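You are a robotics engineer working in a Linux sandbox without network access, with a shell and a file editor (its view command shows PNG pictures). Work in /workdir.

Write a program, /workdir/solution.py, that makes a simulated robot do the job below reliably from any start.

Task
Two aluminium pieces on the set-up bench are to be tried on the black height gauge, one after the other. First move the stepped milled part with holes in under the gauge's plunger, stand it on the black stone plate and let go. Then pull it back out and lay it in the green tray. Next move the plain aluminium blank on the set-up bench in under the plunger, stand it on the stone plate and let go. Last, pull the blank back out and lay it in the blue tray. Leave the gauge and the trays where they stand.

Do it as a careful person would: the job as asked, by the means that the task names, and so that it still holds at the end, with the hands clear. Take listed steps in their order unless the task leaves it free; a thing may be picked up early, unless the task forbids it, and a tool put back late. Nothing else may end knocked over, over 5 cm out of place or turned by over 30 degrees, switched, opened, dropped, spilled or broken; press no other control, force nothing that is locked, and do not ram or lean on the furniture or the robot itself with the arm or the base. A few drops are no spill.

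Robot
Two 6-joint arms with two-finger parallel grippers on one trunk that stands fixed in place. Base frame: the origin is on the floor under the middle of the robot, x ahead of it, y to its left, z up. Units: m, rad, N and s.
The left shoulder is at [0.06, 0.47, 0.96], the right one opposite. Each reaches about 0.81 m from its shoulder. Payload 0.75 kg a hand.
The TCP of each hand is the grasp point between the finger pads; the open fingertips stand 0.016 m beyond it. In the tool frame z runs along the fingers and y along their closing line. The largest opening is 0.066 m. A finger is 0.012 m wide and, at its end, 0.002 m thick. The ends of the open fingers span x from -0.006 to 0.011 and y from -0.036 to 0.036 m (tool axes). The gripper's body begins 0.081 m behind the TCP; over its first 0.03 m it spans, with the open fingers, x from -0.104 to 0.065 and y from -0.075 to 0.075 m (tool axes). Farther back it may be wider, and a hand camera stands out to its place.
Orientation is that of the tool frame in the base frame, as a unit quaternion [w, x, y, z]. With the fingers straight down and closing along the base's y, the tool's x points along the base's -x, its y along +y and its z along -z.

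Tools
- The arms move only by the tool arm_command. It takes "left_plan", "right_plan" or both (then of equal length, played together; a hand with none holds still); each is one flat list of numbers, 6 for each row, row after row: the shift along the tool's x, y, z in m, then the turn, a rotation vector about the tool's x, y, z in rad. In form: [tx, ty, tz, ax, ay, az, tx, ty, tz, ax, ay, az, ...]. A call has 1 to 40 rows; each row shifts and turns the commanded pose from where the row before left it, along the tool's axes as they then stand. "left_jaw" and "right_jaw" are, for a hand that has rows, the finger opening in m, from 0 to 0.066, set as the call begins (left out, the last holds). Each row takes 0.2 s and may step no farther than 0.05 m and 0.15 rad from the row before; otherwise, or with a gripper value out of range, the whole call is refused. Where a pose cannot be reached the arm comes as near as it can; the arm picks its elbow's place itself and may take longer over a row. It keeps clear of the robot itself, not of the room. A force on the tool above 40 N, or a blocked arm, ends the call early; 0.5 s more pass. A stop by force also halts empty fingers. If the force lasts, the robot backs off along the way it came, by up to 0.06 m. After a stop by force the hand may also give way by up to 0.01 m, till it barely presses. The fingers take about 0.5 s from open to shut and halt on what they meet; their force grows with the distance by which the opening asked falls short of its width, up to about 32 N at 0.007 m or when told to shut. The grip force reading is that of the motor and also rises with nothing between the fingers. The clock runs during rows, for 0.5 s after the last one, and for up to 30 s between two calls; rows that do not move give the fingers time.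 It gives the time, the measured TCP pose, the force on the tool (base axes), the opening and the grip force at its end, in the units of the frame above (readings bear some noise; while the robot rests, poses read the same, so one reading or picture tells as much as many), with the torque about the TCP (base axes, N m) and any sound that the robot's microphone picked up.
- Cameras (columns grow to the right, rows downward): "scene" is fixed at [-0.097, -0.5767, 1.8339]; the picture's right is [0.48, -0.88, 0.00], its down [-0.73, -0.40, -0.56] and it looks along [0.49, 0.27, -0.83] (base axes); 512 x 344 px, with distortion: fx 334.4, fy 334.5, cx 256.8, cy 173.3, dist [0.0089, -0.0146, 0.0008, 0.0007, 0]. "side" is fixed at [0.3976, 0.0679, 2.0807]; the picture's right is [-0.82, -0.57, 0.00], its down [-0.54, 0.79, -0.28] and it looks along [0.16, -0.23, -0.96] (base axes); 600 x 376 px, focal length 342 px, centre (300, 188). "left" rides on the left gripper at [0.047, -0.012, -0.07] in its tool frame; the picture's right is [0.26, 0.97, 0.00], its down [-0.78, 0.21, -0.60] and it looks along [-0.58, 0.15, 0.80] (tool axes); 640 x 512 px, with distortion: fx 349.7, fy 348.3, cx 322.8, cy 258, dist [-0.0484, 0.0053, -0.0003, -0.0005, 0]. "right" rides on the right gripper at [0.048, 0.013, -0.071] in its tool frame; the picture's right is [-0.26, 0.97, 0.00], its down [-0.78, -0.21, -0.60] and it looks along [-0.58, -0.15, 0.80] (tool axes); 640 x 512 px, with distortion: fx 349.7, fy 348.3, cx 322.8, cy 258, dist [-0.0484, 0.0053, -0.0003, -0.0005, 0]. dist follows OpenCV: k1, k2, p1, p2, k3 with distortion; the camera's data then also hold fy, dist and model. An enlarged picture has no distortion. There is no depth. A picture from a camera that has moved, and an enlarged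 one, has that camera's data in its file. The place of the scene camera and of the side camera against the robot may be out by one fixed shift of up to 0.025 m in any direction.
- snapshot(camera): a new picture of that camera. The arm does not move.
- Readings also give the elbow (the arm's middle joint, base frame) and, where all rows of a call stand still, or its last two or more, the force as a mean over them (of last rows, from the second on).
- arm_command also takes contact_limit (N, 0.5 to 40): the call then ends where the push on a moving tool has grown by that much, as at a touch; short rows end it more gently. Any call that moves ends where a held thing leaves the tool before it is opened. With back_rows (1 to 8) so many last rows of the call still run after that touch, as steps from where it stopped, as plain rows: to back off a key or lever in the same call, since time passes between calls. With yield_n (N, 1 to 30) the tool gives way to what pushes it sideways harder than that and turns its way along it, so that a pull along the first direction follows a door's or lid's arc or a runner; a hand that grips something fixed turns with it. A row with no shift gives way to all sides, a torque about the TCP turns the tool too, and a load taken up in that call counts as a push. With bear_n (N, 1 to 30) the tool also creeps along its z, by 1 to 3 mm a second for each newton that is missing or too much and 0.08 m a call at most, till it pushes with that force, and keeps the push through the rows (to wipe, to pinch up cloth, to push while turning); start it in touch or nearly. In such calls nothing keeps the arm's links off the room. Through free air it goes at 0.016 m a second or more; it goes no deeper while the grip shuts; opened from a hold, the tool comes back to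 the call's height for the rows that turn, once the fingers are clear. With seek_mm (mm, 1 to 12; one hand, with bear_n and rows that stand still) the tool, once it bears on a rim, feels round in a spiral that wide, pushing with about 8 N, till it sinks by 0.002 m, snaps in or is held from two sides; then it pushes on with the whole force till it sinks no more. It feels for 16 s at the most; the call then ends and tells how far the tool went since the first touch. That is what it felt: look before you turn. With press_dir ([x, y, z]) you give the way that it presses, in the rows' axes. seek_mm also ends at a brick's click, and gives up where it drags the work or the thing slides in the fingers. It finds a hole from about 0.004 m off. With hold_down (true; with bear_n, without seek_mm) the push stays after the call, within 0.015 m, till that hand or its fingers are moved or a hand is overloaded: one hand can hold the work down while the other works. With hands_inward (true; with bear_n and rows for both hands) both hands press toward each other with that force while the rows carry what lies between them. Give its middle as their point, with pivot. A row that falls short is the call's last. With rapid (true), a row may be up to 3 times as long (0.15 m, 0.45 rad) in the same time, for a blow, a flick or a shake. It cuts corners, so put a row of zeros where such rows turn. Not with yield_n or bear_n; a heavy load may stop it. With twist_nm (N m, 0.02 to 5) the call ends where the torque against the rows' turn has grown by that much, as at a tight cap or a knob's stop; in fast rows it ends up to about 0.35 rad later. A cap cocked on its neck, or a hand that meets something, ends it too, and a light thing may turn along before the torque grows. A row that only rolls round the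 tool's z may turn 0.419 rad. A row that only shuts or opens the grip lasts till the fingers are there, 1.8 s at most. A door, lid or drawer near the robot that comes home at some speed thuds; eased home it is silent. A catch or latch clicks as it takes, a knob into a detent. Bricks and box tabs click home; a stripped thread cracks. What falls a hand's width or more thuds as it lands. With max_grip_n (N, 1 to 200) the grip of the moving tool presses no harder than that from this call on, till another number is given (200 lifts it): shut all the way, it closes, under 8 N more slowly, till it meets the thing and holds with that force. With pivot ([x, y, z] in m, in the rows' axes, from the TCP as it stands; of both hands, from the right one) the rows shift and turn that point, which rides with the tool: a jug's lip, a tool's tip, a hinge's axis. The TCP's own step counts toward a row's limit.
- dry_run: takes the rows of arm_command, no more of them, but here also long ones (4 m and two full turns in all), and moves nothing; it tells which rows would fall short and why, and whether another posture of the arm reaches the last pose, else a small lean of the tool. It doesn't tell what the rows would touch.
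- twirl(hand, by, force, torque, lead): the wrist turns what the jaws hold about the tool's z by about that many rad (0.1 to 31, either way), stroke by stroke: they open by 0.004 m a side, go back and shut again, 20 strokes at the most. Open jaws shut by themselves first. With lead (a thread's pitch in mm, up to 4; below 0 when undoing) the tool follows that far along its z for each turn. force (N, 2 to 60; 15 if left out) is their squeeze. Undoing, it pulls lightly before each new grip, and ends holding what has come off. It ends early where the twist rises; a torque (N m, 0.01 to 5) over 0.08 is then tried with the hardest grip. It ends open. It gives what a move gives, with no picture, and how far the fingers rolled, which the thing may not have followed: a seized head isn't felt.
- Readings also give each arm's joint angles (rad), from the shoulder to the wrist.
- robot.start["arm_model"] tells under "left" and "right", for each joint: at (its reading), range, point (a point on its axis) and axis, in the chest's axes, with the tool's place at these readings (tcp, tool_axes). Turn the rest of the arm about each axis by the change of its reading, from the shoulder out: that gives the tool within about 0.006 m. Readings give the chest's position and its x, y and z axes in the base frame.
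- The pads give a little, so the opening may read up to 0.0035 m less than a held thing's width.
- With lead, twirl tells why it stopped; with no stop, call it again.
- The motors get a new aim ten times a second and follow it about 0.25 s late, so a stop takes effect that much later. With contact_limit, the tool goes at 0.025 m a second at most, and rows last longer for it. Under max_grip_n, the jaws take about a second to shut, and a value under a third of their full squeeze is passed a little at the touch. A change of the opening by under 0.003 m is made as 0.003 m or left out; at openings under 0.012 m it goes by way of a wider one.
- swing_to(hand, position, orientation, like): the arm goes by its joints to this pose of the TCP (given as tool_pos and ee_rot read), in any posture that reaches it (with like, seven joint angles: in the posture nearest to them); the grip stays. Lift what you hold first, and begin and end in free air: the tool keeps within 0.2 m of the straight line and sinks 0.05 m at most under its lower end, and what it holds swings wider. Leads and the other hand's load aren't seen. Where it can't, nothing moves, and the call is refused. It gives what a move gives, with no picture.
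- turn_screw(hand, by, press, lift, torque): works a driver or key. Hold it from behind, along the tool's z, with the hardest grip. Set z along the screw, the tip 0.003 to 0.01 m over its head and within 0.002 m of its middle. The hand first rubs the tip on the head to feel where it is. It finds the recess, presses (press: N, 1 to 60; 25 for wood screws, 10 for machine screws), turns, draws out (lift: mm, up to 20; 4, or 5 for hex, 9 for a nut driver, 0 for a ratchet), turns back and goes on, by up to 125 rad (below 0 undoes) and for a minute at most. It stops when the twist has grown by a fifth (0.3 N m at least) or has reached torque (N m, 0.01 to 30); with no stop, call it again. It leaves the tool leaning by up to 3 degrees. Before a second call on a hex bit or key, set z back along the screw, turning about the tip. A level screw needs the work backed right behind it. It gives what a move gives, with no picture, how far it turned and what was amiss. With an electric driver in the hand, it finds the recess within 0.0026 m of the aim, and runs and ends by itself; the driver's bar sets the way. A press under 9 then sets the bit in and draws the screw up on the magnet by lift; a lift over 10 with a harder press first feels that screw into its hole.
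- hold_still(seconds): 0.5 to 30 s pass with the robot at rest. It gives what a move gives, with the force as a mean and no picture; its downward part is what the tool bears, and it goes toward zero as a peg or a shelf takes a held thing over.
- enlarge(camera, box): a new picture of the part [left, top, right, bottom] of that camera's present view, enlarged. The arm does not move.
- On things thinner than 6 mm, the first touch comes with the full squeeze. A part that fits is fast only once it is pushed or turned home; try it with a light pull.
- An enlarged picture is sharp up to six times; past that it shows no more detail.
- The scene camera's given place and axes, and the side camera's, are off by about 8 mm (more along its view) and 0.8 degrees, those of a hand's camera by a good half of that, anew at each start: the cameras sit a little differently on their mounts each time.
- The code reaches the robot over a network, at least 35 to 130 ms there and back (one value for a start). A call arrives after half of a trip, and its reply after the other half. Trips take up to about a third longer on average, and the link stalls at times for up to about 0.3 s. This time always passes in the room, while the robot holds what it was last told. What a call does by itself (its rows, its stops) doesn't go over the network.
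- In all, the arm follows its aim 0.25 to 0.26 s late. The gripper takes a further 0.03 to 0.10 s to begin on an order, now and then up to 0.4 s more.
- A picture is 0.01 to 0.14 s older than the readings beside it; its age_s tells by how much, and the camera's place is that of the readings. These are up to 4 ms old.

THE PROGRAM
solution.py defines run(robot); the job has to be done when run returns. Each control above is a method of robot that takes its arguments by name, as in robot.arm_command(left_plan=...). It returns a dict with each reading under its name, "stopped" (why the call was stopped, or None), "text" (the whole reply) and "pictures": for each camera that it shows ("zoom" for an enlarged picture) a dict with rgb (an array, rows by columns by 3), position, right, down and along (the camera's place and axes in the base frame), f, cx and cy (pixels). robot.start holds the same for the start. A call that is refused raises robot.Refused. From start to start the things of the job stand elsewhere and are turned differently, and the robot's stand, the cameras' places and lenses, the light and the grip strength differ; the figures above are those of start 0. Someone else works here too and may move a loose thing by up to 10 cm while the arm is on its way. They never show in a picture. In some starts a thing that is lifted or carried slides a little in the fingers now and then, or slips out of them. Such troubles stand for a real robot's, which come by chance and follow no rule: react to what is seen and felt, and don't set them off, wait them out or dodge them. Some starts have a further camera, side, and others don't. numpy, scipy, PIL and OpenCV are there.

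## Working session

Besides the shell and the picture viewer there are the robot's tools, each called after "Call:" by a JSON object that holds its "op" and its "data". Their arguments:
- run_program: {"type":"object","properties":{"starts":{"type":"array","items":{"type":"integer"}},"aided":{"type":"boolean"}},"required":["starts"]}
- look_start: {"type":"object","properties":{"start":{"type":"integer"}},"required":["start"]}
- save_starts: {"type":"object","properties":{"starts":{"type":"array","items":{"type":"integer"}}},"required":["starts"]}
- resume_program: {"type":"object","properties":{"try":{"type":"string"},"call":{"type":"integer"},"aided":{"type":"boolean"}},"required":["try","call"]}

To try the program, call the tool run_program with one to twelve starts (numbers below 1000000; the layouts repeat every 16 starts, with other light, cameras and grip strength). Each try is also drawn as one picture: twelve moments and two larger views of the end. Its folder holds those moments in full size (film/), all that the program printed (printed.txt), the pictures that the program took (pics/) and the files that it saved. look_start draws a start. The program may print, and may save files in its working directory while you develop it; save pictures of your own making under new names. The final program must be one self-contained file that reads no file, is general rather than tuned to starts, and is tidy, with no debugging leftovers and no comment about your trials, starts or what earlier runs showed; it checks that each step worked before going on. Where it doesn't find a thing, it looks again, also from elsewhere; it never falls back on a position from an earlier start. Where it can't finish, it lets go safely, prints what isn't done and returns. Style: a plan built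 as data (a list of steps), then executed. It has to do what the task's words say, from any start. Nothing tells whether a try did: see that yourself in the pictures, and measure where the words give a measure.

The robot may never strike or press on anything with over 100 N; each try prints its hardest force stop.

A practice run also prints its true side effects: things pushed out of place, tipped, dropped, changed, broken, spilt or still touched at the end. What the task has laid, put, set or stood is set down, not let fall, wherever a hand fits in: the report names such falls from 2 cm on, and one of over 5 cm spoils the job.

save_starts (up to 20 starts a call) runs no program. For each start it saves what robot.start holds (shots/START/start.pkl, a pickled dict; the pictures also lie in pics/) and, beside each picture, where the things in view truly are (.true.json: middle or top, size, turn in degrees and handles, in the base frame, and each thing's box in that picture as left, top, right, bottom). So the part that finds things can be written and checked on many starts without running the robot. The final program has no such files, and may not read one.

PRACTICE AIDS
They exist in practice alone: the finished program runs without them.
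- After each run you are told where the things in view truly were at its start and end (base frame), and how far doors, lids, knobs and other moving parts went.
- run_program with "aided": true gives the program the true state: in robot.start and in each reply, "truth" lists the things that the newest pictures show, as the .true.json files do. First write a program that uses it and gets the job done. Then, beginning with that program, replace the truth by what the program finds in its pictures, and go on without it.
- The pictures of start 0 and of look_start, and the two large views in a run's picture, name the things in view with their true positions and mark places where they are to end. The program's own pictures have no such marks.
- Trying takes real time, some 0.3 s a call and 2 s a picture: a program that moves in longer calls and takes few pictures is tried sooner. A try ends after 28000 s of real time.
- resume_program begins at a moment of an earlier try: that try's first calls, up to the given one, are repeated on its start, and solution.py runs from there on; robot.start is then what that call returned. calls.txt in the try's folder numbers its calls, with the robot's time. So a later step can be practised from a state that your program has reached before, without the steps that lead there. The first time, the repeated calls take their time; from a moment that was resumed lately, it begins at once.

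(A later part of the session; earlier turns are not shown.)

```bash
cd /workdir && cat src/f_plan.py
```

```text
# --------------------------------------------------------------------------
# Choosing grips and ways
# --------------------------------------------------------------------------

LEAST_ROOM = 0.003  # what a planned way has to leave between the hand and any obstacle
STAND_OFF = 0.075  # how far back along its fingers a hand begins an approach
LOOKOUT = 0.048  # how far back it takes its last look
HOOK_DEPTH = 0.016  # how far it comes down to hook a piece
LOW_RISE, HIGH_RISE = 0.024, 0.05  # how far the plunger is lifted for a piece to pass under it, and for fingers
SPREAD = 0.04  # how far from its middle a sliding piece bears on what is under it

# Manners of moving a piece. To fetch it is to slide it by whatever hold is to be had.
LIFT, SLIDE, FETCH, DRAG, PUSH = "lift", "slide", "fetch", "drag", "push"

# hold is the pose that the tool makes for, in the piece's frame, and width is the opening that it takes. way holds the
# tool's poses from there on; with shut fingers, they too are in the piece's frame. goal is where the piece ends, and
# rise is how high the left hand holds the plunger meanwhile.
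Motion = namedtuple("Motion", "cost arm manner hold width way goal rise", defaults=(np.inf, *[None] * 6, 0.0))


def clearance(points, poses, obstacles):
    """For each pose, how far the points that it carries stay from the obstacles and from the bench."""
    moved = apply(poses, points)
    return np.min([moved[..., 2] - BENCH] + [body.distance(moved) for body in obstacles], axis=0).min(-1)


def cramp(room, wanted=0.014):
    """A cost that grows as room gets scarce."""
    return np.where(room < LEAST_ROOM, np.inf, (np.maximum(wanted - room, 0) / 0.005) ** 2)


def least(things, costs, count):
    """At most that many of the things, those of least finite cost, and their costs."""
    best = np.argsort(costs)[:min(np.isfinite(costs).sum(), count)]
    return things[best], costs[best]


def cheapest(costs, surcharge):
    """The least total of a cost and its surcharge, and its index; surcharges are worked out only as needed."""
    order = least(np.arange(len(costs)), costs, 8000)[0]
    best = np.inf, 0
    for first in range(0, len(order), 200):
        batch = order[first:first + 200]
        if costs[batch[0]] >= best[0]:
            break
        totals = costs[batch] + surcharge(batch)
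        best = min(best, (totals.min(), batch[totals.argmin()]))
    return best


def pad_pose(point, heading, dip, roll=0.0):
    """The tool's pose that has the fingers touch at the point."""
    return tool_pose(point, heading, dip, roll) @ inverse(PAD)


def squared(hold):
    """A hold of a piece once the shutting fingers have turned the piece square to them."""
    pad = (hold @ PAD)[..., :3, 3]
    return upright(pad, -wrapped(bearing(hold[..., 1]), np.pi / 2)) @ shifted(hold, -pad)


def leaving_effort(arm, poses):
    """The effort of drawing the hand back along its fingers from the poses; its last part need not be exact."""
    return 0.3 * arm.effort(backed(poses, 0.025)) + 0.2 * arm.effort(backed(poses, STAND_OFF), least_bend=0.3)


def approach_effort(arm, poses, load=0.0):
    return arm.effort(poses, load) + leaving_effort(arm, poses)


def approach_room(arm, poses, obstacles):
    return np.min([clearance(arm.points, backed(poses, way), obstacles) for way in (0.0, 0.035, STAND_OFF)], axis=0)


def passing_room(points, starts, ends, obstacles):
    """How far the points stay from the obstacles on each of the straight ways from the starts to the ends.

    The steps are too short for a finger to pass through the plunger unnoticed.
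    """
    points, rooms = np.broadcast_to(points, (len(ends), *points.shape[-2:])), np.full(len(ends), np.inf)
    longest = np.linalg.norm(difference(ends, starts) * np.repeat([1.0, 0.08], 3), axis=1).max(initial=0.0)
    for share in np.linspace(1.0, 0.0, int(longest / 0.008) + 2):
        free = rooms >= LEAST_ROOM
        rooms[free] = np.minimum(rooms[free], clearance(points[free], partway(starts, ends, share)[free], obstacles))
    return rooms


def is_across(grips):
    """Whether the fingers close along the length of the piece, for each of its holds."""
    return np.abs(grips[:, 1, 1]) < 0.7


def shut_points(arm, piece, grips):
    """For each of the holds, the points of the hand once it has shut on the piece."""
    hands = np.array([hand_points(arm.side, width) for width in (piece.width, piece.length)])
    return hands[is_across(grips).astype(int)]


def holds(arm, piece, pose, manner, obstacles):
    """The arm's best holds of a piece at that pose, and their costs.

    A piece that is only slid may be held off centre. To fetch it, the hand may also be far askew or upside down.
    """
    lifting, rough = manner == LIFT, manner == FETCH
    quarters = (0, 1, 2, 3) if piece.length < OPEN - 0.009 else (0, 2)
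    dips = (20, 25, 30, 35, 40, 45, 50, 57, 65, 73, 81, 88) if lifting else span(16, 46, 2.5)
    skews, step, rolls = (span(-20, 20, 5), 0.003, (0.0, np.pi)) if rough else (span(-15, 15, 7.5), 0.0055, 0.0)
    quarter, skew, dip, back, roll = combinations(quarters, skews, dips, span(0.0, 0.033, step), rolls)
    across = quarter % 2 == 1
    points = UP * (piece.height - 0.011) - back[:, None] * level(quarter * np.pi / 2)
    grips = pad_pose(points, quarter * np.pi / 2 + skew * DEGREE, dip * DEGREE, roll)
    costs = (skew / 9) ** 2 + across + (back / (0.007 if lifting else 0.022)) ** 2 + ((dip - 55) / 50) ** 2
    costs += approach_effort(arm, pose @ grips, piece.mass * lifting)
    depth, width = np.where(across, [[piece.width], [piece.length]], [[piece.length], [piece.width]]) / 2
    if rough:
        costs += 3 * roll + np.where(arm.rolling(pose @ grips, backed(pose @ grips, STAND_OFF)) < 2.0, 0.0, np.inf)
        costs[depth - back - width * np.tan(np.abs(skew) * DEGREE) < 0.003] = np.inf
        grips, costs = least(grips, costs, 4000)
        costs += cramp(clearance(shut_points(arm, piece, grips), pose @ grips, obstacles), 0.0)
        obstacles = [*obstacles, Body(piece.name, piece.solids, pose=pose)]
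    else:
        costs += 10 * (skew != 0) * (manner == SLIDE and pose[2, 3] > BENCH + PLATE_TOP / 2)
        costs[(depth - back < 0.005) | (across & (skew != 0))] = np.inf
    grips, costs = least(grips, costs, 4000 if rough else 400)
    return least(grips, costs + cramp(approach_room(arm, pose @ grips, obstacles)), 90)


def plan_motion(arm, piece, pose, routes, route_costs, manner, obstacles):
    """The arm's best Motion to bring a piece from pose along one of the routes, which are rows of its poses.

    A lifted piece may land a bit tilted.
    """
    lifting = manner == LIFT
    grips, grip_costs = holds(arm, piece, pose, manner, obstacles)
    routes = np.concatenate([routes, routes @ upright(np.zeros(3), np.pi)])
    tilts = np.array([0.0, -5.0, 5.0, -10.0, 10.0] if lifting else [0.0])
    tilted = squared(grips) @ (PAD @ frame(turn(LEFT, tilts * DEGREE)) @ inverse(PAD))[:, None]
    ways = routes[:, None, None] @ tilted[:, :, None]
    yawing = wrapped(bearing(routes[:, -1, :, 0]) - bearing(pose[:, 0]))
    first = arm.joints_for(pose @ grips)
    changes = arm.joints_for(ways) - first[:, None]
    rolling, raising = np.abs(changes[..., 3::2]).max((-1, -2)), np.maximum(-changes[..., -1, 1], 0) * lifting
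    costs = np.tile(route_costs, 2)[:, None, None] + (tilts[:, None] / 7) ** 2 + grip_costs
    costs += arm.effort(ways, piece.mass * (lifting or routes.shape[1] > 1)).max(-1)
    costs += np.minimum(arm.overstrain(first, piece.mass) / 0.2, raising / 0.015) ** 2
    costs += (yawing[:, None, None] ** 2 + (rolling / 1.5) ** 4) * (0.2 if lifting else 2.0)
    across = is_across(grips)
    costs[..., across] += np.inf if routes.shape[1] > 1 else 0.0 if lifting else 6.0
    ways, hands = ways.reshape(-1, *routes.shape[1:]), shut_points(arm, piece, grips)
    skirt = piece.raised[piece.raised[:, 2] == piece.raised[:, 2].min()]

    def surcharge(batch):
        way, grip, shut = ways[batch], grips[batch % len(grips)], hands[batch % len(grips)]
        rooms = [approach_room(arm, way[:, -1], obstacles), clearance(shut[:, None], way, obstacles).min(1)]
        if not lifting:
            rooms.append(passing_room(shut, pose @ grip, way[:, 0], obstacles))
            for share in (0.0, 0.35, 0.7):
                passing = partway(pose @ grip, way[:, 0], share) @ inverse(squared(grip))
                rooms.append(clearance(skirt, passing, obstacles) + 0.014 * (1 - share))
        return leaving_effort(arm, way[:, -1]) + cramp(np.min(rooms, axis=0))

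    cost, best = cheapest(costs.ravel(), surcharge)
    if np.isinf(cost):
        return Motion()
    route, _, grip = np.unravel_index(best, costs.shape)
    width = piece.length if across[grip] else piece.width
    return Motion(cost, arm, manner, grips[grip], width, ways[best], routes[route, -1])


def over_middle(piece, poses):
    """The tool's poses, moved on their level to above the middle of the piece."""
    return shifted(poses, (piece.place - poses[..., :3, 3]) * (1, 1, 0))


def pointing(tip, heading, dip, roll):
    """The tool's pose that has the shut fingers end at tip."""
    return tool_pose(tip, heading, dip, roll) @ inverse(FINGERTIP)


def hooks(arm, piece, obstacles):
    """The arm's best poses for hooking its shut fingers over the far edge of a piece's top, and their costs."""
    aside, swing, dip, roll = combinations(span(-0.012, 0.012, 0.006), span(-40, 40, 8), span(26, 61, 5),
                                           span(-165, 180, 15))
    heading = bearing(piece.place - arm.chain.shoulder) + swing * DEGREE - piece.yaw
    way, start = level(heading), aside[:, None] * level(heading + np.pi / 2) + UP * piece.height
    runs = ((piece.length / 2, piece.width / 2) - start[:, :2] * np.sign(way[:, :2])) / (np.abs(way[:, :2]) + 1e-9)
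    squareness = np.abs(way[np.arange(len(way)), runs.argmin(1)])
    poses = pointing(np.zeros(3), heading, dip * DEGREE, roll * DEGREE)
    slope = apply(poses @ FINGERTIP, finger_edges(0.0, ((0, 3), (1, 4), (2, 5)), 1.0)[:, 3:6])[..., 2].min(1) / 0.058
    far_edge = start + way * runs.min(1, keepdims=True)
    poses = piece.pose @ shifted(poses, far_edge + 0.012 * (way - np.outer(slope, UP)))
    costs = (aside / 0.009) ** 2 + (roll / 100) ** 2 + ((slope - 0.6) / 0.2) ** 2 + (1 - squareness) / 0.08
    costs[(slope < 0.22) | (np.ptp(runs, axis=1) < 0.006)] = np.inf
    poses, costs = least(poses, costs + approach_effort(arm, poses), 3000)
    shut = hand_points(arm.side, 0.0)
    poses, costs = least(poses, costs + cramp(clearance(shut, poses, obstacles), 0.0), 500)
    above = shifted(poses, UP * HOOK_DEPTH)
    lookout, stand_off = (backed(over_middle(piece, above), way) for way in (LOOKOUT, STAND_OFF))
    rooms = [passing_room(arm.points, stand_off, lookout, [*obstacles, piece]),
             passing_room(shut, lookout, above, obstacles), passing_room(shut, above, poses, obstacles)]
    return least(poses, costs + cramp(np.min(rooms, axis=0)), 90)


def plan_drag(arm, piece, goals, goal_costs, obstacles):
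    """The arm's best Motion to hook a piece and draw it back to one of the goals, without turning it."""
    starts, costs = hooks(arm, piece, obstacles)
    ends, shut = goals @ inverse(piece.pose) @ starts, hand_points(arm.side, 0.0)
    askew = wrapped(bearing(piece.place - goals[..., :3, 3]) - bearing(starts[..., 2]))
    costs = goal_costs[:, None] + costs + arm.effort(ends) + np.where(np.abs(askew) < 0.8, (askew / 0.25) ** 2, np.inf)
    ends = ends.reshape(-1, 4, 4)

    def surcharge(batch):
        start, end = starts[batch % len(starts)], ends[batch]
        above = shifted(end, UP * HOOK_DEPTH)
        away = backed(above, STAND_OFF)
        rooms = [passing_room(shut, start, end, obstacles), passing_room(shut, above, away, obstacles)]
        return cramp(np.min([*rooms, clearance(arm.points, away, obstacles)], axis=0))

    cost, best = cheapest(costs.ravel(), surcharge)
    if np.isinf(cost):
        return Motion()
    goal, hook = divmod(best, len(starts))
    way = np.array([shifted(starts[hook], UP * HOOK_DEPTH), starts[hook], ends[best]])
    back = inverse(piece.pose)
    return Motion(cost, arm, DRAG, back @ over_middle(piece, way[0]), 0.0, back @ way, goals[goal, 0])


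def pushing_starts(arm, piece, tip, obstacles):
    """The arm's best poses that have its shut fingers end at tip, beside the piece, and their costs."""
    swing, dip, roll = combinations(span(-45, 45, 9), span(20, 60, 8), span(-150, 180, 30))
    poses = pointing(tip, bearing(tip - arm.chain.shoulder) + swing * DEGREE, dip * DEGREE, roll * DEGREE)
    poses, costs = least(poses, approach_effort(arm, poses) + (roll / 100) ** 2, len(poses))
    shut = hand_points(arm.side, 0.0)
    poses, costs = least(poses, costs + cramp(clearance(shut, poses, [*obstacles, piece]), 0.0), 100)
    lookout = backed(poses, LOOKOUT)
    rooms = [passing_room(arm.points, backed(poses, STAND_OFF), lookout, [*obstacles, piece]),
             passing_room(shut, lookout, poses, obstacles)]
    return least(poses, costs + cramp(np.min(rooms, axis=0)), 20)


def pushes(arm, piece, obstacles):
    """The Motions in which the arm's shut fingers push square against a side of a piece, which turns as it slides."""
    shut, half = hand_points(arm.side, 0.0), np.array([piece.length, piece.width, 0.0]) / 2
    for side, share in zip(*combinations(span(0, 270, 90) * DEGREE, span(-1, 1, 0.25))):
        outward = level(side)
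        point = outward * half + share * np.cross(UP, outward) * (half - 0.008) + UP * (piece.height - 0.013)
        tip = apply(piece.pose, point + 0.011 * outward)
        starts, costs = pushing_starts(arm, piece, tip, obstacles)
        for run in span(0.012, 0.044, 0.008) if len(starts) else ():
            yaw = run * np.cross(outward, point)[2] / SPREAD ** 2
            goal = piece.pose @ upright(-run * level(side + 0.75 * yaw), yaw)
            touches, ends = (shifted(starts, apply(pose, point + 0.003 * outward) - tip) for pose in (piece.pose, goal))
            away = backed(ends, STAND_OFF)
            rooms = [passing_room(shut, touches, ends, obstacles), passing_room(shut, ends, away, obstacles),
                     clearance(arm.points, away, obstacles)]
            totals = costs + arm.effort(ends) + cramp(np.min(rooms, axis=0))
            totals[distance_to(piece.solids, apply(inverse(goal) @ ends, shut)).min(1) < -0.004] = np.inf
            if np.isfinite(totals.min()):
                way = inverse(piece.pose) @ np.array([starts, touches, ends])[:, totals.argmin()]
                yield Motion(totals.min(), arm, PUSH, way[0], 0.0, way, goal)


def loose_holds(arm, piece, obstacles):
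    """The arm's best holds of a fallen piece, across any two of its faces and from any side; their costs and widths."""
    grips, costs, widths = [], [], []
    for solid in np.unique([piece.solids[0], block(piece.width, piece.length, 0.0, piece.height)], axis=0):
        for axis in np.flatnonzero((solid[3:6] > 0.01) & (2 * solid[3:6] < OPEN - 0.009)):
            steps, room = span(-0.015, 0.015, 0.005), np.maximum(solid[3:6] - 0.007, 0.0) * (np.arange(3) != axis)
            pads = np.column_stack(combinations(steps, steps, steps)) + piece.middle
            pads = np.unique(np.clip(pads, solid[:3] - room, solid[:3] + room), axis=0)
            square = np.roll(np.eye(3), axis - 1, axis=0)
            attitudes = np.array([square, square @ turn(UP, np.pi)])[:, None] @ turn(LEFT, span(0, 350, 10) * DEGREE)
            grips.append((frame(attitudes, pads[:, None, None]) @ inverse(PAD)).reshape(-1, 4, 4))
            levers = np.linalg.norm(np.delete(pads - piece.middle, axis, axis=1), axis=1)
            costs.append(np.repeat((levers * piece.mass / 0.0025) ** 2, 72))
            widths.append(np.full(72 * len(pads), 2 * solid[3 + axis]))
    grips, costs, widths = map(np.concatenate, (grips, costs, widths))
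    poses = piece.pose @ grips
    costs += approach_effort(arm, poses, piece.mass) + np.where(poses[:, 2, 2] < -0.2, 0.0, np.inf)
    order, costs = least(np.arange(len(grips)), costs, 900)
    for width in np.unique(widths):
        alike = widths[order] == width
        fingers = apply(grips[order[alike]], hand_points(arm.side, width + 0.008))
        costs[alike] += cramp(distance_to(piece.solids, fingers).min(1), 0.0)
    order, costs = least(order, costs + cramp(approach_room(arm, poses[order], obstacles)), 120)
    return grips[order], costs, widths[order]


def plan_righting(arm, piece, goals, goal_costs, obstacles):
    """The arm's best Motion to lift a fallen piece and turn it to one of the goals."""
    grips, grip_costs, widths = loose_holds(arm, piece, obstacles)
    ends = goals[:, None] @ grips
    costs = goal_costs[:, None] + grip_costs + arm.effort(ends, piece.mass)
    costs += (arm.rolling(piece.pose @ grips, ends) / 1.5) ** 2
    costs[ends[..., 2, 2] > -0.3] = np.inf
    ends = ends.reshape(-1, 4, 4)

    def surcharge(batch):
        start, end = piece.pose @ grips[batch % len(grips)], ends[batch]
        passing = [arm.effort(shifted(partway(start, end, share), UP * 0.07)) for share in span(0.0, 0.9, 0.1)]
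        return np.max(passing, axis=0) + leaving_effort(arm, end) + cramp(approach_room(arm, end, obstacles))

    cost, best = cheapest(costs.ravel(), surcharge)
    if np.isinf(cost):
        return Motion()
    goal, grip = divmod(best, len(grips))
    return Motion(cost, arm, LIFT, grips[grip], widths[grip], ends[best, None], goals[goal])


def best_of(motions):
    return min(motions, key=lambda motion: motion.cost, default=Motion())


def tipping_routes(piece, pose, goals, costs, gauge):
    """Routes from pose to the goals on which a piece lifts the plunger by itself, and their costs."""
    leans, beyond, lifts = np.transpose([(0, -15, 0), *piece.tipping, (0, 1000 * piece.width / 2, 0)])
    pivots = frame(position=-np.outer(np.sign(leans), LEFT) * piece.solids[0, 4])
    route, mirror = frame(turn(AHEAD, -leans * DEGREE)) @ pivots, np.diag([1.0, -1.0, 1.0, 1.0])
    route[:, 1, 3] += beyond / 1000 - apply(route, (0.0, piece.width / 2, piece.height))[:, 1]
    route[:, 2, 3] += lifts / 1000
    route[0, 0, 3] = -piece.length / 2 - 0.01
    routes = np.concatenate([goals @ route, goals @ mirror @ route @ mirror])
    firsts = routes[:, 0, :3, 3]
    lead_in = shifted(pose, np.array([0.3, 0.6])[:, None, None] * (firsts - pose[:3, 3]))
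    room = clearance(piece.raised, lead_in, [gauge]).min(0)
    costs = np.tile(costs, 2) + cramp(room, 0.01) + (np.linalg.norm(firsts - pose[:3, 3], axis=1) / 0.05) ** 2
    return least(routes, costs, 60)


def free_goals(piece, goals, costs, obstacles):
    """The best of the goals where the piece has room to stand, as routes of one pose, and their costs."""
    return least(goals[:, None], costs + cramp(clearance(piece.raised, goals, obstacles)), 300)


def carrying_way(arm, piece, hold, start, end, obstacles):
    """Joints from above start to above end that keep the hand and its piece low but clear; None if there are none.

    The way bows toward the robot to pass what is tall, and dips the hand to keep the wrist from straightening.
    Where the load is too much for the shoulder, the elbow does the lifting.
    """
    points = np.vstack([arm.points, hand_points(arm.side, piece.width), apply(inverse(hold), piece.points)])
    points, first = np.unique(points, axis=0), arm.joints_for(start)
    lifts, line = span(0.012, 0.08, 0.004), straight(start, end, 0.012)
    steps = np.arange(len(line))
    middle = np.sin(steps / steps[-1] * np.pi).clip(0) ** 0.6
    lean = min(first[1], arm.joints_for(end)[1]) if arm.overstrain(first, piece.mass) else -np.pi
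    best = np.inf, None
    for extra, bow, dip in sorted((20 * bow + dip / 15, bow, dip) for bow in span(0, 0.1, 0.02) for dip in (0, 9, 18)):
        if extra >= best[0]:
            break
        way = shifted(line @ frame(turn(LEFT, dip * DEGREE * middle)), -np.outer(middle, AHEAD * bow))
        joints = arm.chain.leant(arm.joints_for(shifted(way[:, None], np.outer(lifts, UP))), lean)
        poses = arm.pose_at(joints)
        room = np.minimum(clearance(points, poses, obstacles), 0.019)
        lowest = (room >= room.max(1, keepdims=True) - 0.002).argmax(1)
        chosen = steps, (lowest - 2 * (np.abs(steps[:, None] - steps) - 1).clip(0)).max(1)
        cost = extra + cramp(room[chosen].min(), 0.017) + 0.5 * arm.effort(poses[chosen], piece.mass).mean()
        if cost < best[0]:
            best = cost, joints[chosen]
    return best[1]


def drawn_back(arm, joints):
    """Joints that have the hand steeper, higher and nearer the shoulder."""
    pose = arm.pose_at(joints)
    position = pose[:3, 3] + UP * 0.06 - 0.08 * level(joints[0])
    heading = joints[0] + 0.6 * wrapped(bearing(pose[:, 1]) - np.pi / 2 - joints[0])
    return arm.joints_for(tool_pose(position, heading, 60 * DEGREE), least_bend=0.5)


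def drawn_in(arm, joints):
    """Joints that have the hand nearer the shoulder, and no higher."""
    return arm.joints_for(shifted(arm.pose_at(joints), -0.08 * level(joints[0])))


def resting(arm):
    return arm.chain.joints(tool_pose(arm.chain.shoulder + (0.3, 0.0, 0.15), 0.0, 75 * DEGREE))


def leg(arm, start, end):
    """Joints from start to end, with the hand going straight where the arm can do that smoothly."""
    joints = arm.joints_for(straight(arm.pose_at(start), arm.pose_at(end), 0.01))
    smooth = np.abs(np.diff(joints, axis=0)).max() < 0.25 and joints[:, 4].min() > arm.LOW[4]
    return joints if smooth else np.linspace(start, end, 30)


def travelling_way(arm, goal, obstacles):
    """Joints on a way to the goal for an empty hand, with as few detours as leave room enough."""
    leave, enter = drawn_back(arm, arm.joints), drawn_back(arm, goal)
    wanted = min(0.028, clearance(arm.points, arm.pose_at(np.array([arm.joints, goal])), obstacles).min() - 0.003)
    best = -np.inf, None
    for stops in ([], [leave], [enter], [leave, enter], [leave, drawn_back(arm, leave), drawn_back(arm, enter), enter],
                  [drawn_in(arm, arm.joints), drawn_in(arm, goal)], [leave, resting(arm), enter]):
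        route = np.vstack([leg(arm, start, end) for start, end in zip([arm.joints, *stops], [*stops, goal])])
        room = clearance(arm.points, arm.pose_at(route), obstacles).min()
        if room >= wanted:
            return route
        best = max(best, (room, route), key=lambda way: way[0])
    if best[0] < min(0.008, wanted - 0.002):
        raise Setback(f"there is no free way for the {arm.side} hand")
    return best[1]


def viewpoint(arm, point, distance, obstacles):
    """Joints from which the hand's camera has the point in plain view, about that far ahead of the fingers."""
    swing, dip, extra = combinations((0, -12, 12, -25, 25), span(35, 75, 5), span(0.0, 0.15, 0.025))
    poses = tool_pose(point, bearing(point - arm.chain.shoulder) + swing * DEGREE, dip * DEGREE)
    poses = poses @ frame(position=np.outer(distance + extra, (0.22, 0.0, -1.0)))
    costs = arm.effort(poses) + (swing / 25) ** 2 + ((dip - 60) / 15) ** 2 + extra / 0.04
    cost, best = cheapest(costs, lambda batch: cramp(clearance(arm.points, poses[batch], obstacles), 0.035))
    return arm.joints_for(poses[best]) if np.isfinite(cost) else None


def plunger_hold(arm, gauge, rise):
    """A pose that grips the plunger by its knob and from which it can be lifted by rise; None if there is none."""
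    heading, dip = combinations(span(-60, 60, 4), span(2, 38, 4))
    poses = backed(pad_pose(gauge.place + UP * KNOB_HEIGHT, heading * DEGREE, dip * DEGREE), -0.002)
    ends = np.array([poses, shifted(poses, UP * rise)])
    costs = approach_effort(arm, ends).mean(0) + (dip / 40) ** 2
    cost, best = cheapest(costs, lambda batch: cramp(approach_room(arm, ends[:, batch], [gauge]).min(0), 0.018))
    return poses[best] if np.isfinite(cost) else None
```

```bash
cd /workdir && cat src/b_shapes.py
```

```text
# --------------------------------------------------------------------------
# Shapes of the things
# --------------------------------------------------------------------------

BENCH = 0.85
WORK_MIDDLE, WORK_HALF = np.array([(0.64, -0.08), (0.17, 0.77)])  # the strip of the bench that the arms can reach
TRAY_FLOOR, TRAY_RIM = 0.004, 0.021
PLATE_TOP = 0.04
PLUNGER_TIP = 0.07
KNOB_HEIGHT, KNOB_WIDTH = 0.292, 0.024
OPEN = 0.066
SEEN, SURE, CERTAIN = 0.5, 0.66, 0.77  # how well a picture has to bear a body out
PAD = frame(position=(0.004, 0.0, 0.01))  # where the fingers touch what they grip, in the tool frame
FINGERTIP = frame(position=(0.006, 0.0, 0.016))


def box(x, y, z):
    """A box between the given (low, high) bounds, as centre, half size and corner radius."""
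    bounds = np.array([x, y, z], float)
    return np.r_[bounds.mean(1), np.ptp(bounds, axis=1) / 2, 0.0]


def block(width, length, bottom, top):
    return box((-length / 2, length / 2), (-width / 2, width / 2), (bottom, top))


def post(x, y, radius, bottom, top):
    return np.array([x, y, (bottom + top) / 2, radius, radius, (top - bottom) / 2, radius])


def distance_to(solids, points, limit=0.04):
    """How far each point is from the nearest of the solids, up to a limit; below zero inside."""
    result = np.full(points.shape[:-1], limit)
    x, y, z = np.moveaxis(points, -1, 0).copy()
    for cx, cy, cz, hx, hy, hz, radius in solids:
        near = (np.abs(x - cx) < hx + limit) & (np.abs(y - cy) < hy + limit) & (np.abs(z - cz) < hz + limit)
        side = corner_distance(np.abs(x[near] - cx) - hx + radius, np.abs(y[near] - cy) - hy + radius) - radius
        result[near] = np.minimum(result[near], corner_distance(side, np.abs(z[near] - cz) - hz))
    return result


def corner_distance(a, b):
    return np.hypot(np.maximum(a, 0), np.maximum(b, 0)) + np.minimum(np.maximum(a, b), 0)


def edge(start, end, spacing, faces=np.zeros(6), radius=0.0):
    """Rows for short bits of an edge: place, extent, the normals of the faces there, and an outline's offset."""
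    count = max(1, round(np.linalg.norm(end - start) / spacing))
    step = (end - start) / count
    return [np.r_[start + step * (i + 0.5), step, np.ravel(faces), radius] for i in range(count)]


def edges_of(solids, spacing, trim=0.0):
    """Rows for the edges of the boxes, less trim at each end, and for the outlines of the posts."""
    rows, axes = [], np.eye(3)
    for solid in solids:
        centre, half, radius = solid[:3], solid[3:6], solid[6]
        for along in range(3):
            run = axes[along] * (half[along] - trim)
            if radius == 0 and half[along] > trim + 0.002:
                for a, b in ((1, 1), (1, -1), (-1, 1), (-1, -1)):
                    faces = a * axes[along - 1], b * axes[along - 2]
                    middle = centre + (faces[0] + faces[1]) * half
                    rows += edge(middle - run, middle + run, spacing, faces)
        if radius:
            run = UP * half[2]
            for side in (radius, -radius):
                rows += edge(centre - run, centre + run, spacing, radius=side)
    return np.array(rows)


def outline(solids, spacing):
    """Points along the edges of boxes, with their corners."""
    edges = edges_of(solids, spacing)
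    ends = np.vstack([edges[:, :3] + side * edges[:, 3:6] for side in (-0.5, 0.5)])
    return np.unique(ends.round(5), axis=0)


class Body:
    """A rigid thing: solids to keep clear of, edges to find it by, and its pose, with the origin at its foot."""

    yaws = span(-90, 80, 10) * DEGREE
    colour = None
    sure = SURE  # how well a picture has to bear it out for no other place to be tried
    fallen = False  # whether it has been let fall and not seen since

    def __init__(self, name, solids, edges=np.zeros((0, 13)), pose=None):
        self.name, self.solids, self.pose = name, np.array(solids), pose
        self.edges = edges[distance_to(self.solids, edges[:, :3]) + np.abs(edges[:, 12]) > -0.001]
        corners = np.vstack([self.solids[:, :3] + side * self.solids[:, 3:6] for side in (-1, 1)])
        self.middle, self.radius = (corners.min(0) + corners.max(0)) / 2, np.linalg.norm(np.ptp(corners, axis=0)) / 2

    @property
    def place(self):
        return self.pose[:3, 3]

    @property
    def yaw(self):
        return bearing(self.pose[:, 0])

    @property
    def is_tilted(self):
        return tilt_of(self.pose) > 0.001

    def local(self, points):
        return apply(inverse(self.pose), points)

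    def distance(self, points):
        return distance_to(self.solids, self.local(points))

    def doubt(self, shift, angle):
        """Doubts about the six numbers of its pose. What stands upright can only have moved on its level."""
        return np.repeat([shift, angle], 3) * (1 if self.is_tilted else np.array([1, 1, 0, 0, 0, 1]))

    def adjust(self, change):
        self.pose = nudged(self.pose, change)

    @contextmanager
    def supposed_at(self, pose):
        """Have it at another pose for the while, to plan ahead from there."""
        self.pose, present = pose, self.pose
        try:
            yield
        finally:
            self.pose = present


class Piece(Body):
    """A work piece, long along its x; the last of its solids is the one to grip.

    tipping is how it can raise the plunger by itself, coming from the side, tipped on a long edge of its foot. Each
    stage gives the degrees that it leans toward the plunger, the millimetres that the nearer edge of its top is beyond
    the plunger, and the millimetres that it is lifted off the plate.
    """

    def __init__(self, name, solids, tipping):
        super().__init__(name, solids, edges_of(solids, 0.005))
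        self.tipping = tipping
        self.length, self.width = 2 * self.solids[-1, 3:5]
        self.height = self.solids[-1, 2] + self.solids[-1, 5]
        masses = 2700 * np.prod(2 * self.solids[:, 3:6], axis=1)
        self.mass, self.middle = masses.sum(), masses @ self.solids[:, :3] / masses.sum()
        self.points = outline(self.solids[np.unique([0, len(solids) - 1])], 0.012)
        self.raised = np.maximum(self.points, (-1.0, -1.0, 0.016))  # the same, clear of what the piece stands on

    def lying(self):
        """The attitudes in which the piece lies on a face of its hull, turned every way."""
        faces = np.unique(ConvexHull(self.points).equations[:, :3].round(3), axis=0)
        down = turn(LEFT, np.pi - np.arccos(faces[:, 2])) @ turn(UP, -bearing(faces))
        return (turn(UP, span(0, 354, 6) * DEGREE)[:, None] @ down).reshape(-1, 3, 3)

    def gap_to(self, point, poses):
        """How far the top is from a point, seen from above, at each pose; below zero if the point is over it."""
        x, y, _ = np.moveaxis(np.abs(apply(inverse(poses), point)), -1, 0)
        return corner_distance(x - self.length / 2, y - self.width / 2)

    def lean(self, pose):
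        """How far the piece is from standing, at that pose. A plain block stands either way up."""
        return np.abs(wrapped(tilt_of(pose), np.pi)) if len(self.solids) == 1 else tilt_of(pose)


def milled_part():
    """The stepped part. Tipped away from the plunger, it scoops that up with its flange and carries it over its top."""
    lugs = [box((side * 0.0295, side * 0.038), (-0.0155, 0.0155), (0.0065, 0.0135)) for side in (1, -1)]
    return Piece("milled part", [block(0.05, 0.08, 0.0, 0.0065), *lugs, block(0.028, 0.055, 0.0065, 0.038)],
                 [(0, -12, 0), (-30, -16, 0), (-60, -18, 7), (-60, -3, 7), (-45, 3, 7), (-24, 11, 7)])


def blank():
    """The plain block. Tipped toward the plunger, it gets an edge under the tip and is then lifted against that."""
    return Piece("blank", [block(0.05, 0.08, 0.0, 0.04)], [(0, -15, 0), (26, -15, 0), (50, -13, 0), (50, 5, 0),
                                                           (50, 9, 12), (50, 22, 8), (48, 23, 0), (25, 27, 0)])


class Stand(Body):
    """A thing to stand pieces on; the first of its solids bears them."""

    def margin(self, points):
        """How far inside the bearing face the points lie, seen from above."""
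        return (self.solids[0, 3:5] - np.abs(self.local(points)[..., :2] - self.solids[0, :2])).min(-1)

    def height_under(self, points):
        """The height of its foot, rim and all, under each of the points; zero beside it."""
        foot = self.solids[self.solids[:, 2] < PLATE_TOP]
        over = (np.abs(self.local(points)[..., None, :2] - foot[:, :2]) < foot[:, 3:5]).all(-1)
        return (over * (BENCH + foot[:, 2] + foot[:, 5])).max(-1)


class Tray(Stand):
    """A tray; colour is the channel that outshines the others. Being nearly square, it also fits fairly crosswise."""

    yaws = span(-90, 85, 5) * DEGREE
    sure = 0.9

    def __init__(self, name, colour):
        walls = [box((-0.124, 0.124), (side * 0.107, side * 0.114), (0.0, TRAY_RIM)) for side in (1, -1)]
        walls += [box((side * 0.117, side * 0.124), (-0.114, 0.114), (0.0, TRAY_RIM)) for side in (1, -1)]
        edges = edges_of([block(0.229, 0.249, 0.0, TRAY_RIM)], 0.01, trim=0.012)
        super().__init__(name, [block(0.214, 0.234, 0.0, TRAY_FLOOR), *walls], edges)
        self.colour = colour


class Gauge(Stand):
    """The height gauge. Its origin lies under the plunger, and y runs from there to the column."""

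    yaws = span(-30, 30, 6) * DEGREE

    def __init__(self):
        plate = box((-0.075, 0.075), (-0.065, 0.135), (0.0, PLATE_TOP))
        head = box((-0.029, 0.029), (-0.0145, 0.0145), (0.181, 0.2505))
        arm = box((-0.018, 0.018), (0.0145, 0.124), (0.204, 0.2345))
        column, aerial = post(0.0, 0.106, 0.014, PLATE_TOP, 0.29), post(0.024, 0.008, 0.0025, 0.251, 0.275)
        clamp = box((-0.045, -0.018), (0.096, 0.116), (0.21, 0.23))
        button = box((-0.007, 0.007), (-0.021, -0.0145), (0.187, 0.201))
        plunger = [post(0.0, 0.0, 0.004, PLUNGER_TIP, 0.181), post(0.0, 0.0, 0.004, 0.251, 0.273),
                   post(0.0, 0.0, KNOB_WIDTH / 2, KNOB_HEIGHT - 0.009, KNOB_HEIGHT + 0.009)]
        edges = np.vstack([edges_of([plate, column, aerial, *plunger], 0.007), edges_of([head, arm], 0.007, 0.006)])
        super().__init__("gauge", [plate, head, arm, column, aerial, clamp, button, *plunger], edges)

    def offset(self, poses):
        """How far each of the poses is from the plunger, seen from above."""
        return np.linalg.norm((poses[..., :3, 3] - self.place)[..., :2], axis=-1)

    def lifted(self, rise):
        """The gauge as a thing to keep clear of while a hand holds its plunger up by rise."""
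        plunger = post(0.0, 0.0, 0.004, PLUNGER_TIP + rise, KNOB_HEIGHT + rise)
        return Body(self.name, [*self.solids[:-3], plunger], pose=self.pose)


def finger_corners(gap, side):
    """Corners of a finger in the tool frame: the tip, the blade 56 mm behind it, the root, and the blade's window."""
    corners = np.array([(-0.0008, 0.0, 0.016), (0.0092, 0.0, 0.016), (0.0092, 0.0017, 0.016),
                        (-0.0191, 0.0046, -0.04), (0.0206, 0.0046, -0.04), (0.0206, 0.0252, -0.04),
                        (-0.028, 0.006, -0.066), (0.02, 0.006, -0.058),
                        (0.0034, 0.0015, -0.0022), (0.0112, 0.0046, -0.04), (-0.0092, 0.0046, -0.04)])
    return (corners + LEFT * gap / 2) * (1, side, 1)


def finger_edges(gap, pairs, spacing):
    fingers = [finger_corners(gap, side) for side in (1, -1)]
    return np.vstack([edge(corners[a], corners[b], spacing) for corners in fingers for a, b in pairs])


def hand_solids(side):
    """The finger rail, the bracket above it, the camera below it, and the gripper's body, in the tool frame."""
    camera = 0.0125 if side == "right" else -0.0125
    return [box((-0.03, 0.03), (-0.075, 0.075), (-0.111, -0.081)),
            box((-0.104, -0.03), (-0.021, 0.021), (-0.12, -0.096)),
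            box((0.046, 0.066), (camera - 0.01, camera + 0.01), (-0.09, -0.063)),
            box((-0.04, 0.04), (-0.035, 0.035), (-0.22, -0.111))]


def hand_points(side, gap):
    """Points all over a hand, to measure its room by."""
    solids = hand_solids(side)
    blades = finger_edges(gap, ((0, 3), (1, 4), (2, 5), (3, 6), (0, 5)), 0.009)[:, :3]
    corners = [finger_corners(gap, side) for side in (1, -1)]
    return np.vstack([outline(solids[:3], 0.012), outline(solids[3:], 0.03), blades, *corners])


def hand_body(side, gap, pose):
    """A hand as a thing that the other hand has to keep clear of."""
    tips = box((-0.008, 0.013), (-gap / 2 - 0.012, gap / 2 + 0.012), (-0.012, 0.016))
    blades = box((-0.02, 0.021), (-gap / 2 - 0.025, gap / 2 + 0.025), (-0.081, -0.012))
    return Body(side + " hand", [*hand_solids(side), tips, blades], pose=pose)


def seen_fingers(side, gap):
    """The fingers, with the edges that their own camera sees."""
    edges = finger_edges(gap, ((0, 1), (0, 3), (1, 4), (2, 5), (8, 9), (8, 10)), 0.003)
    return Body("fingers", hand_solids(side)[:1], edges)
```

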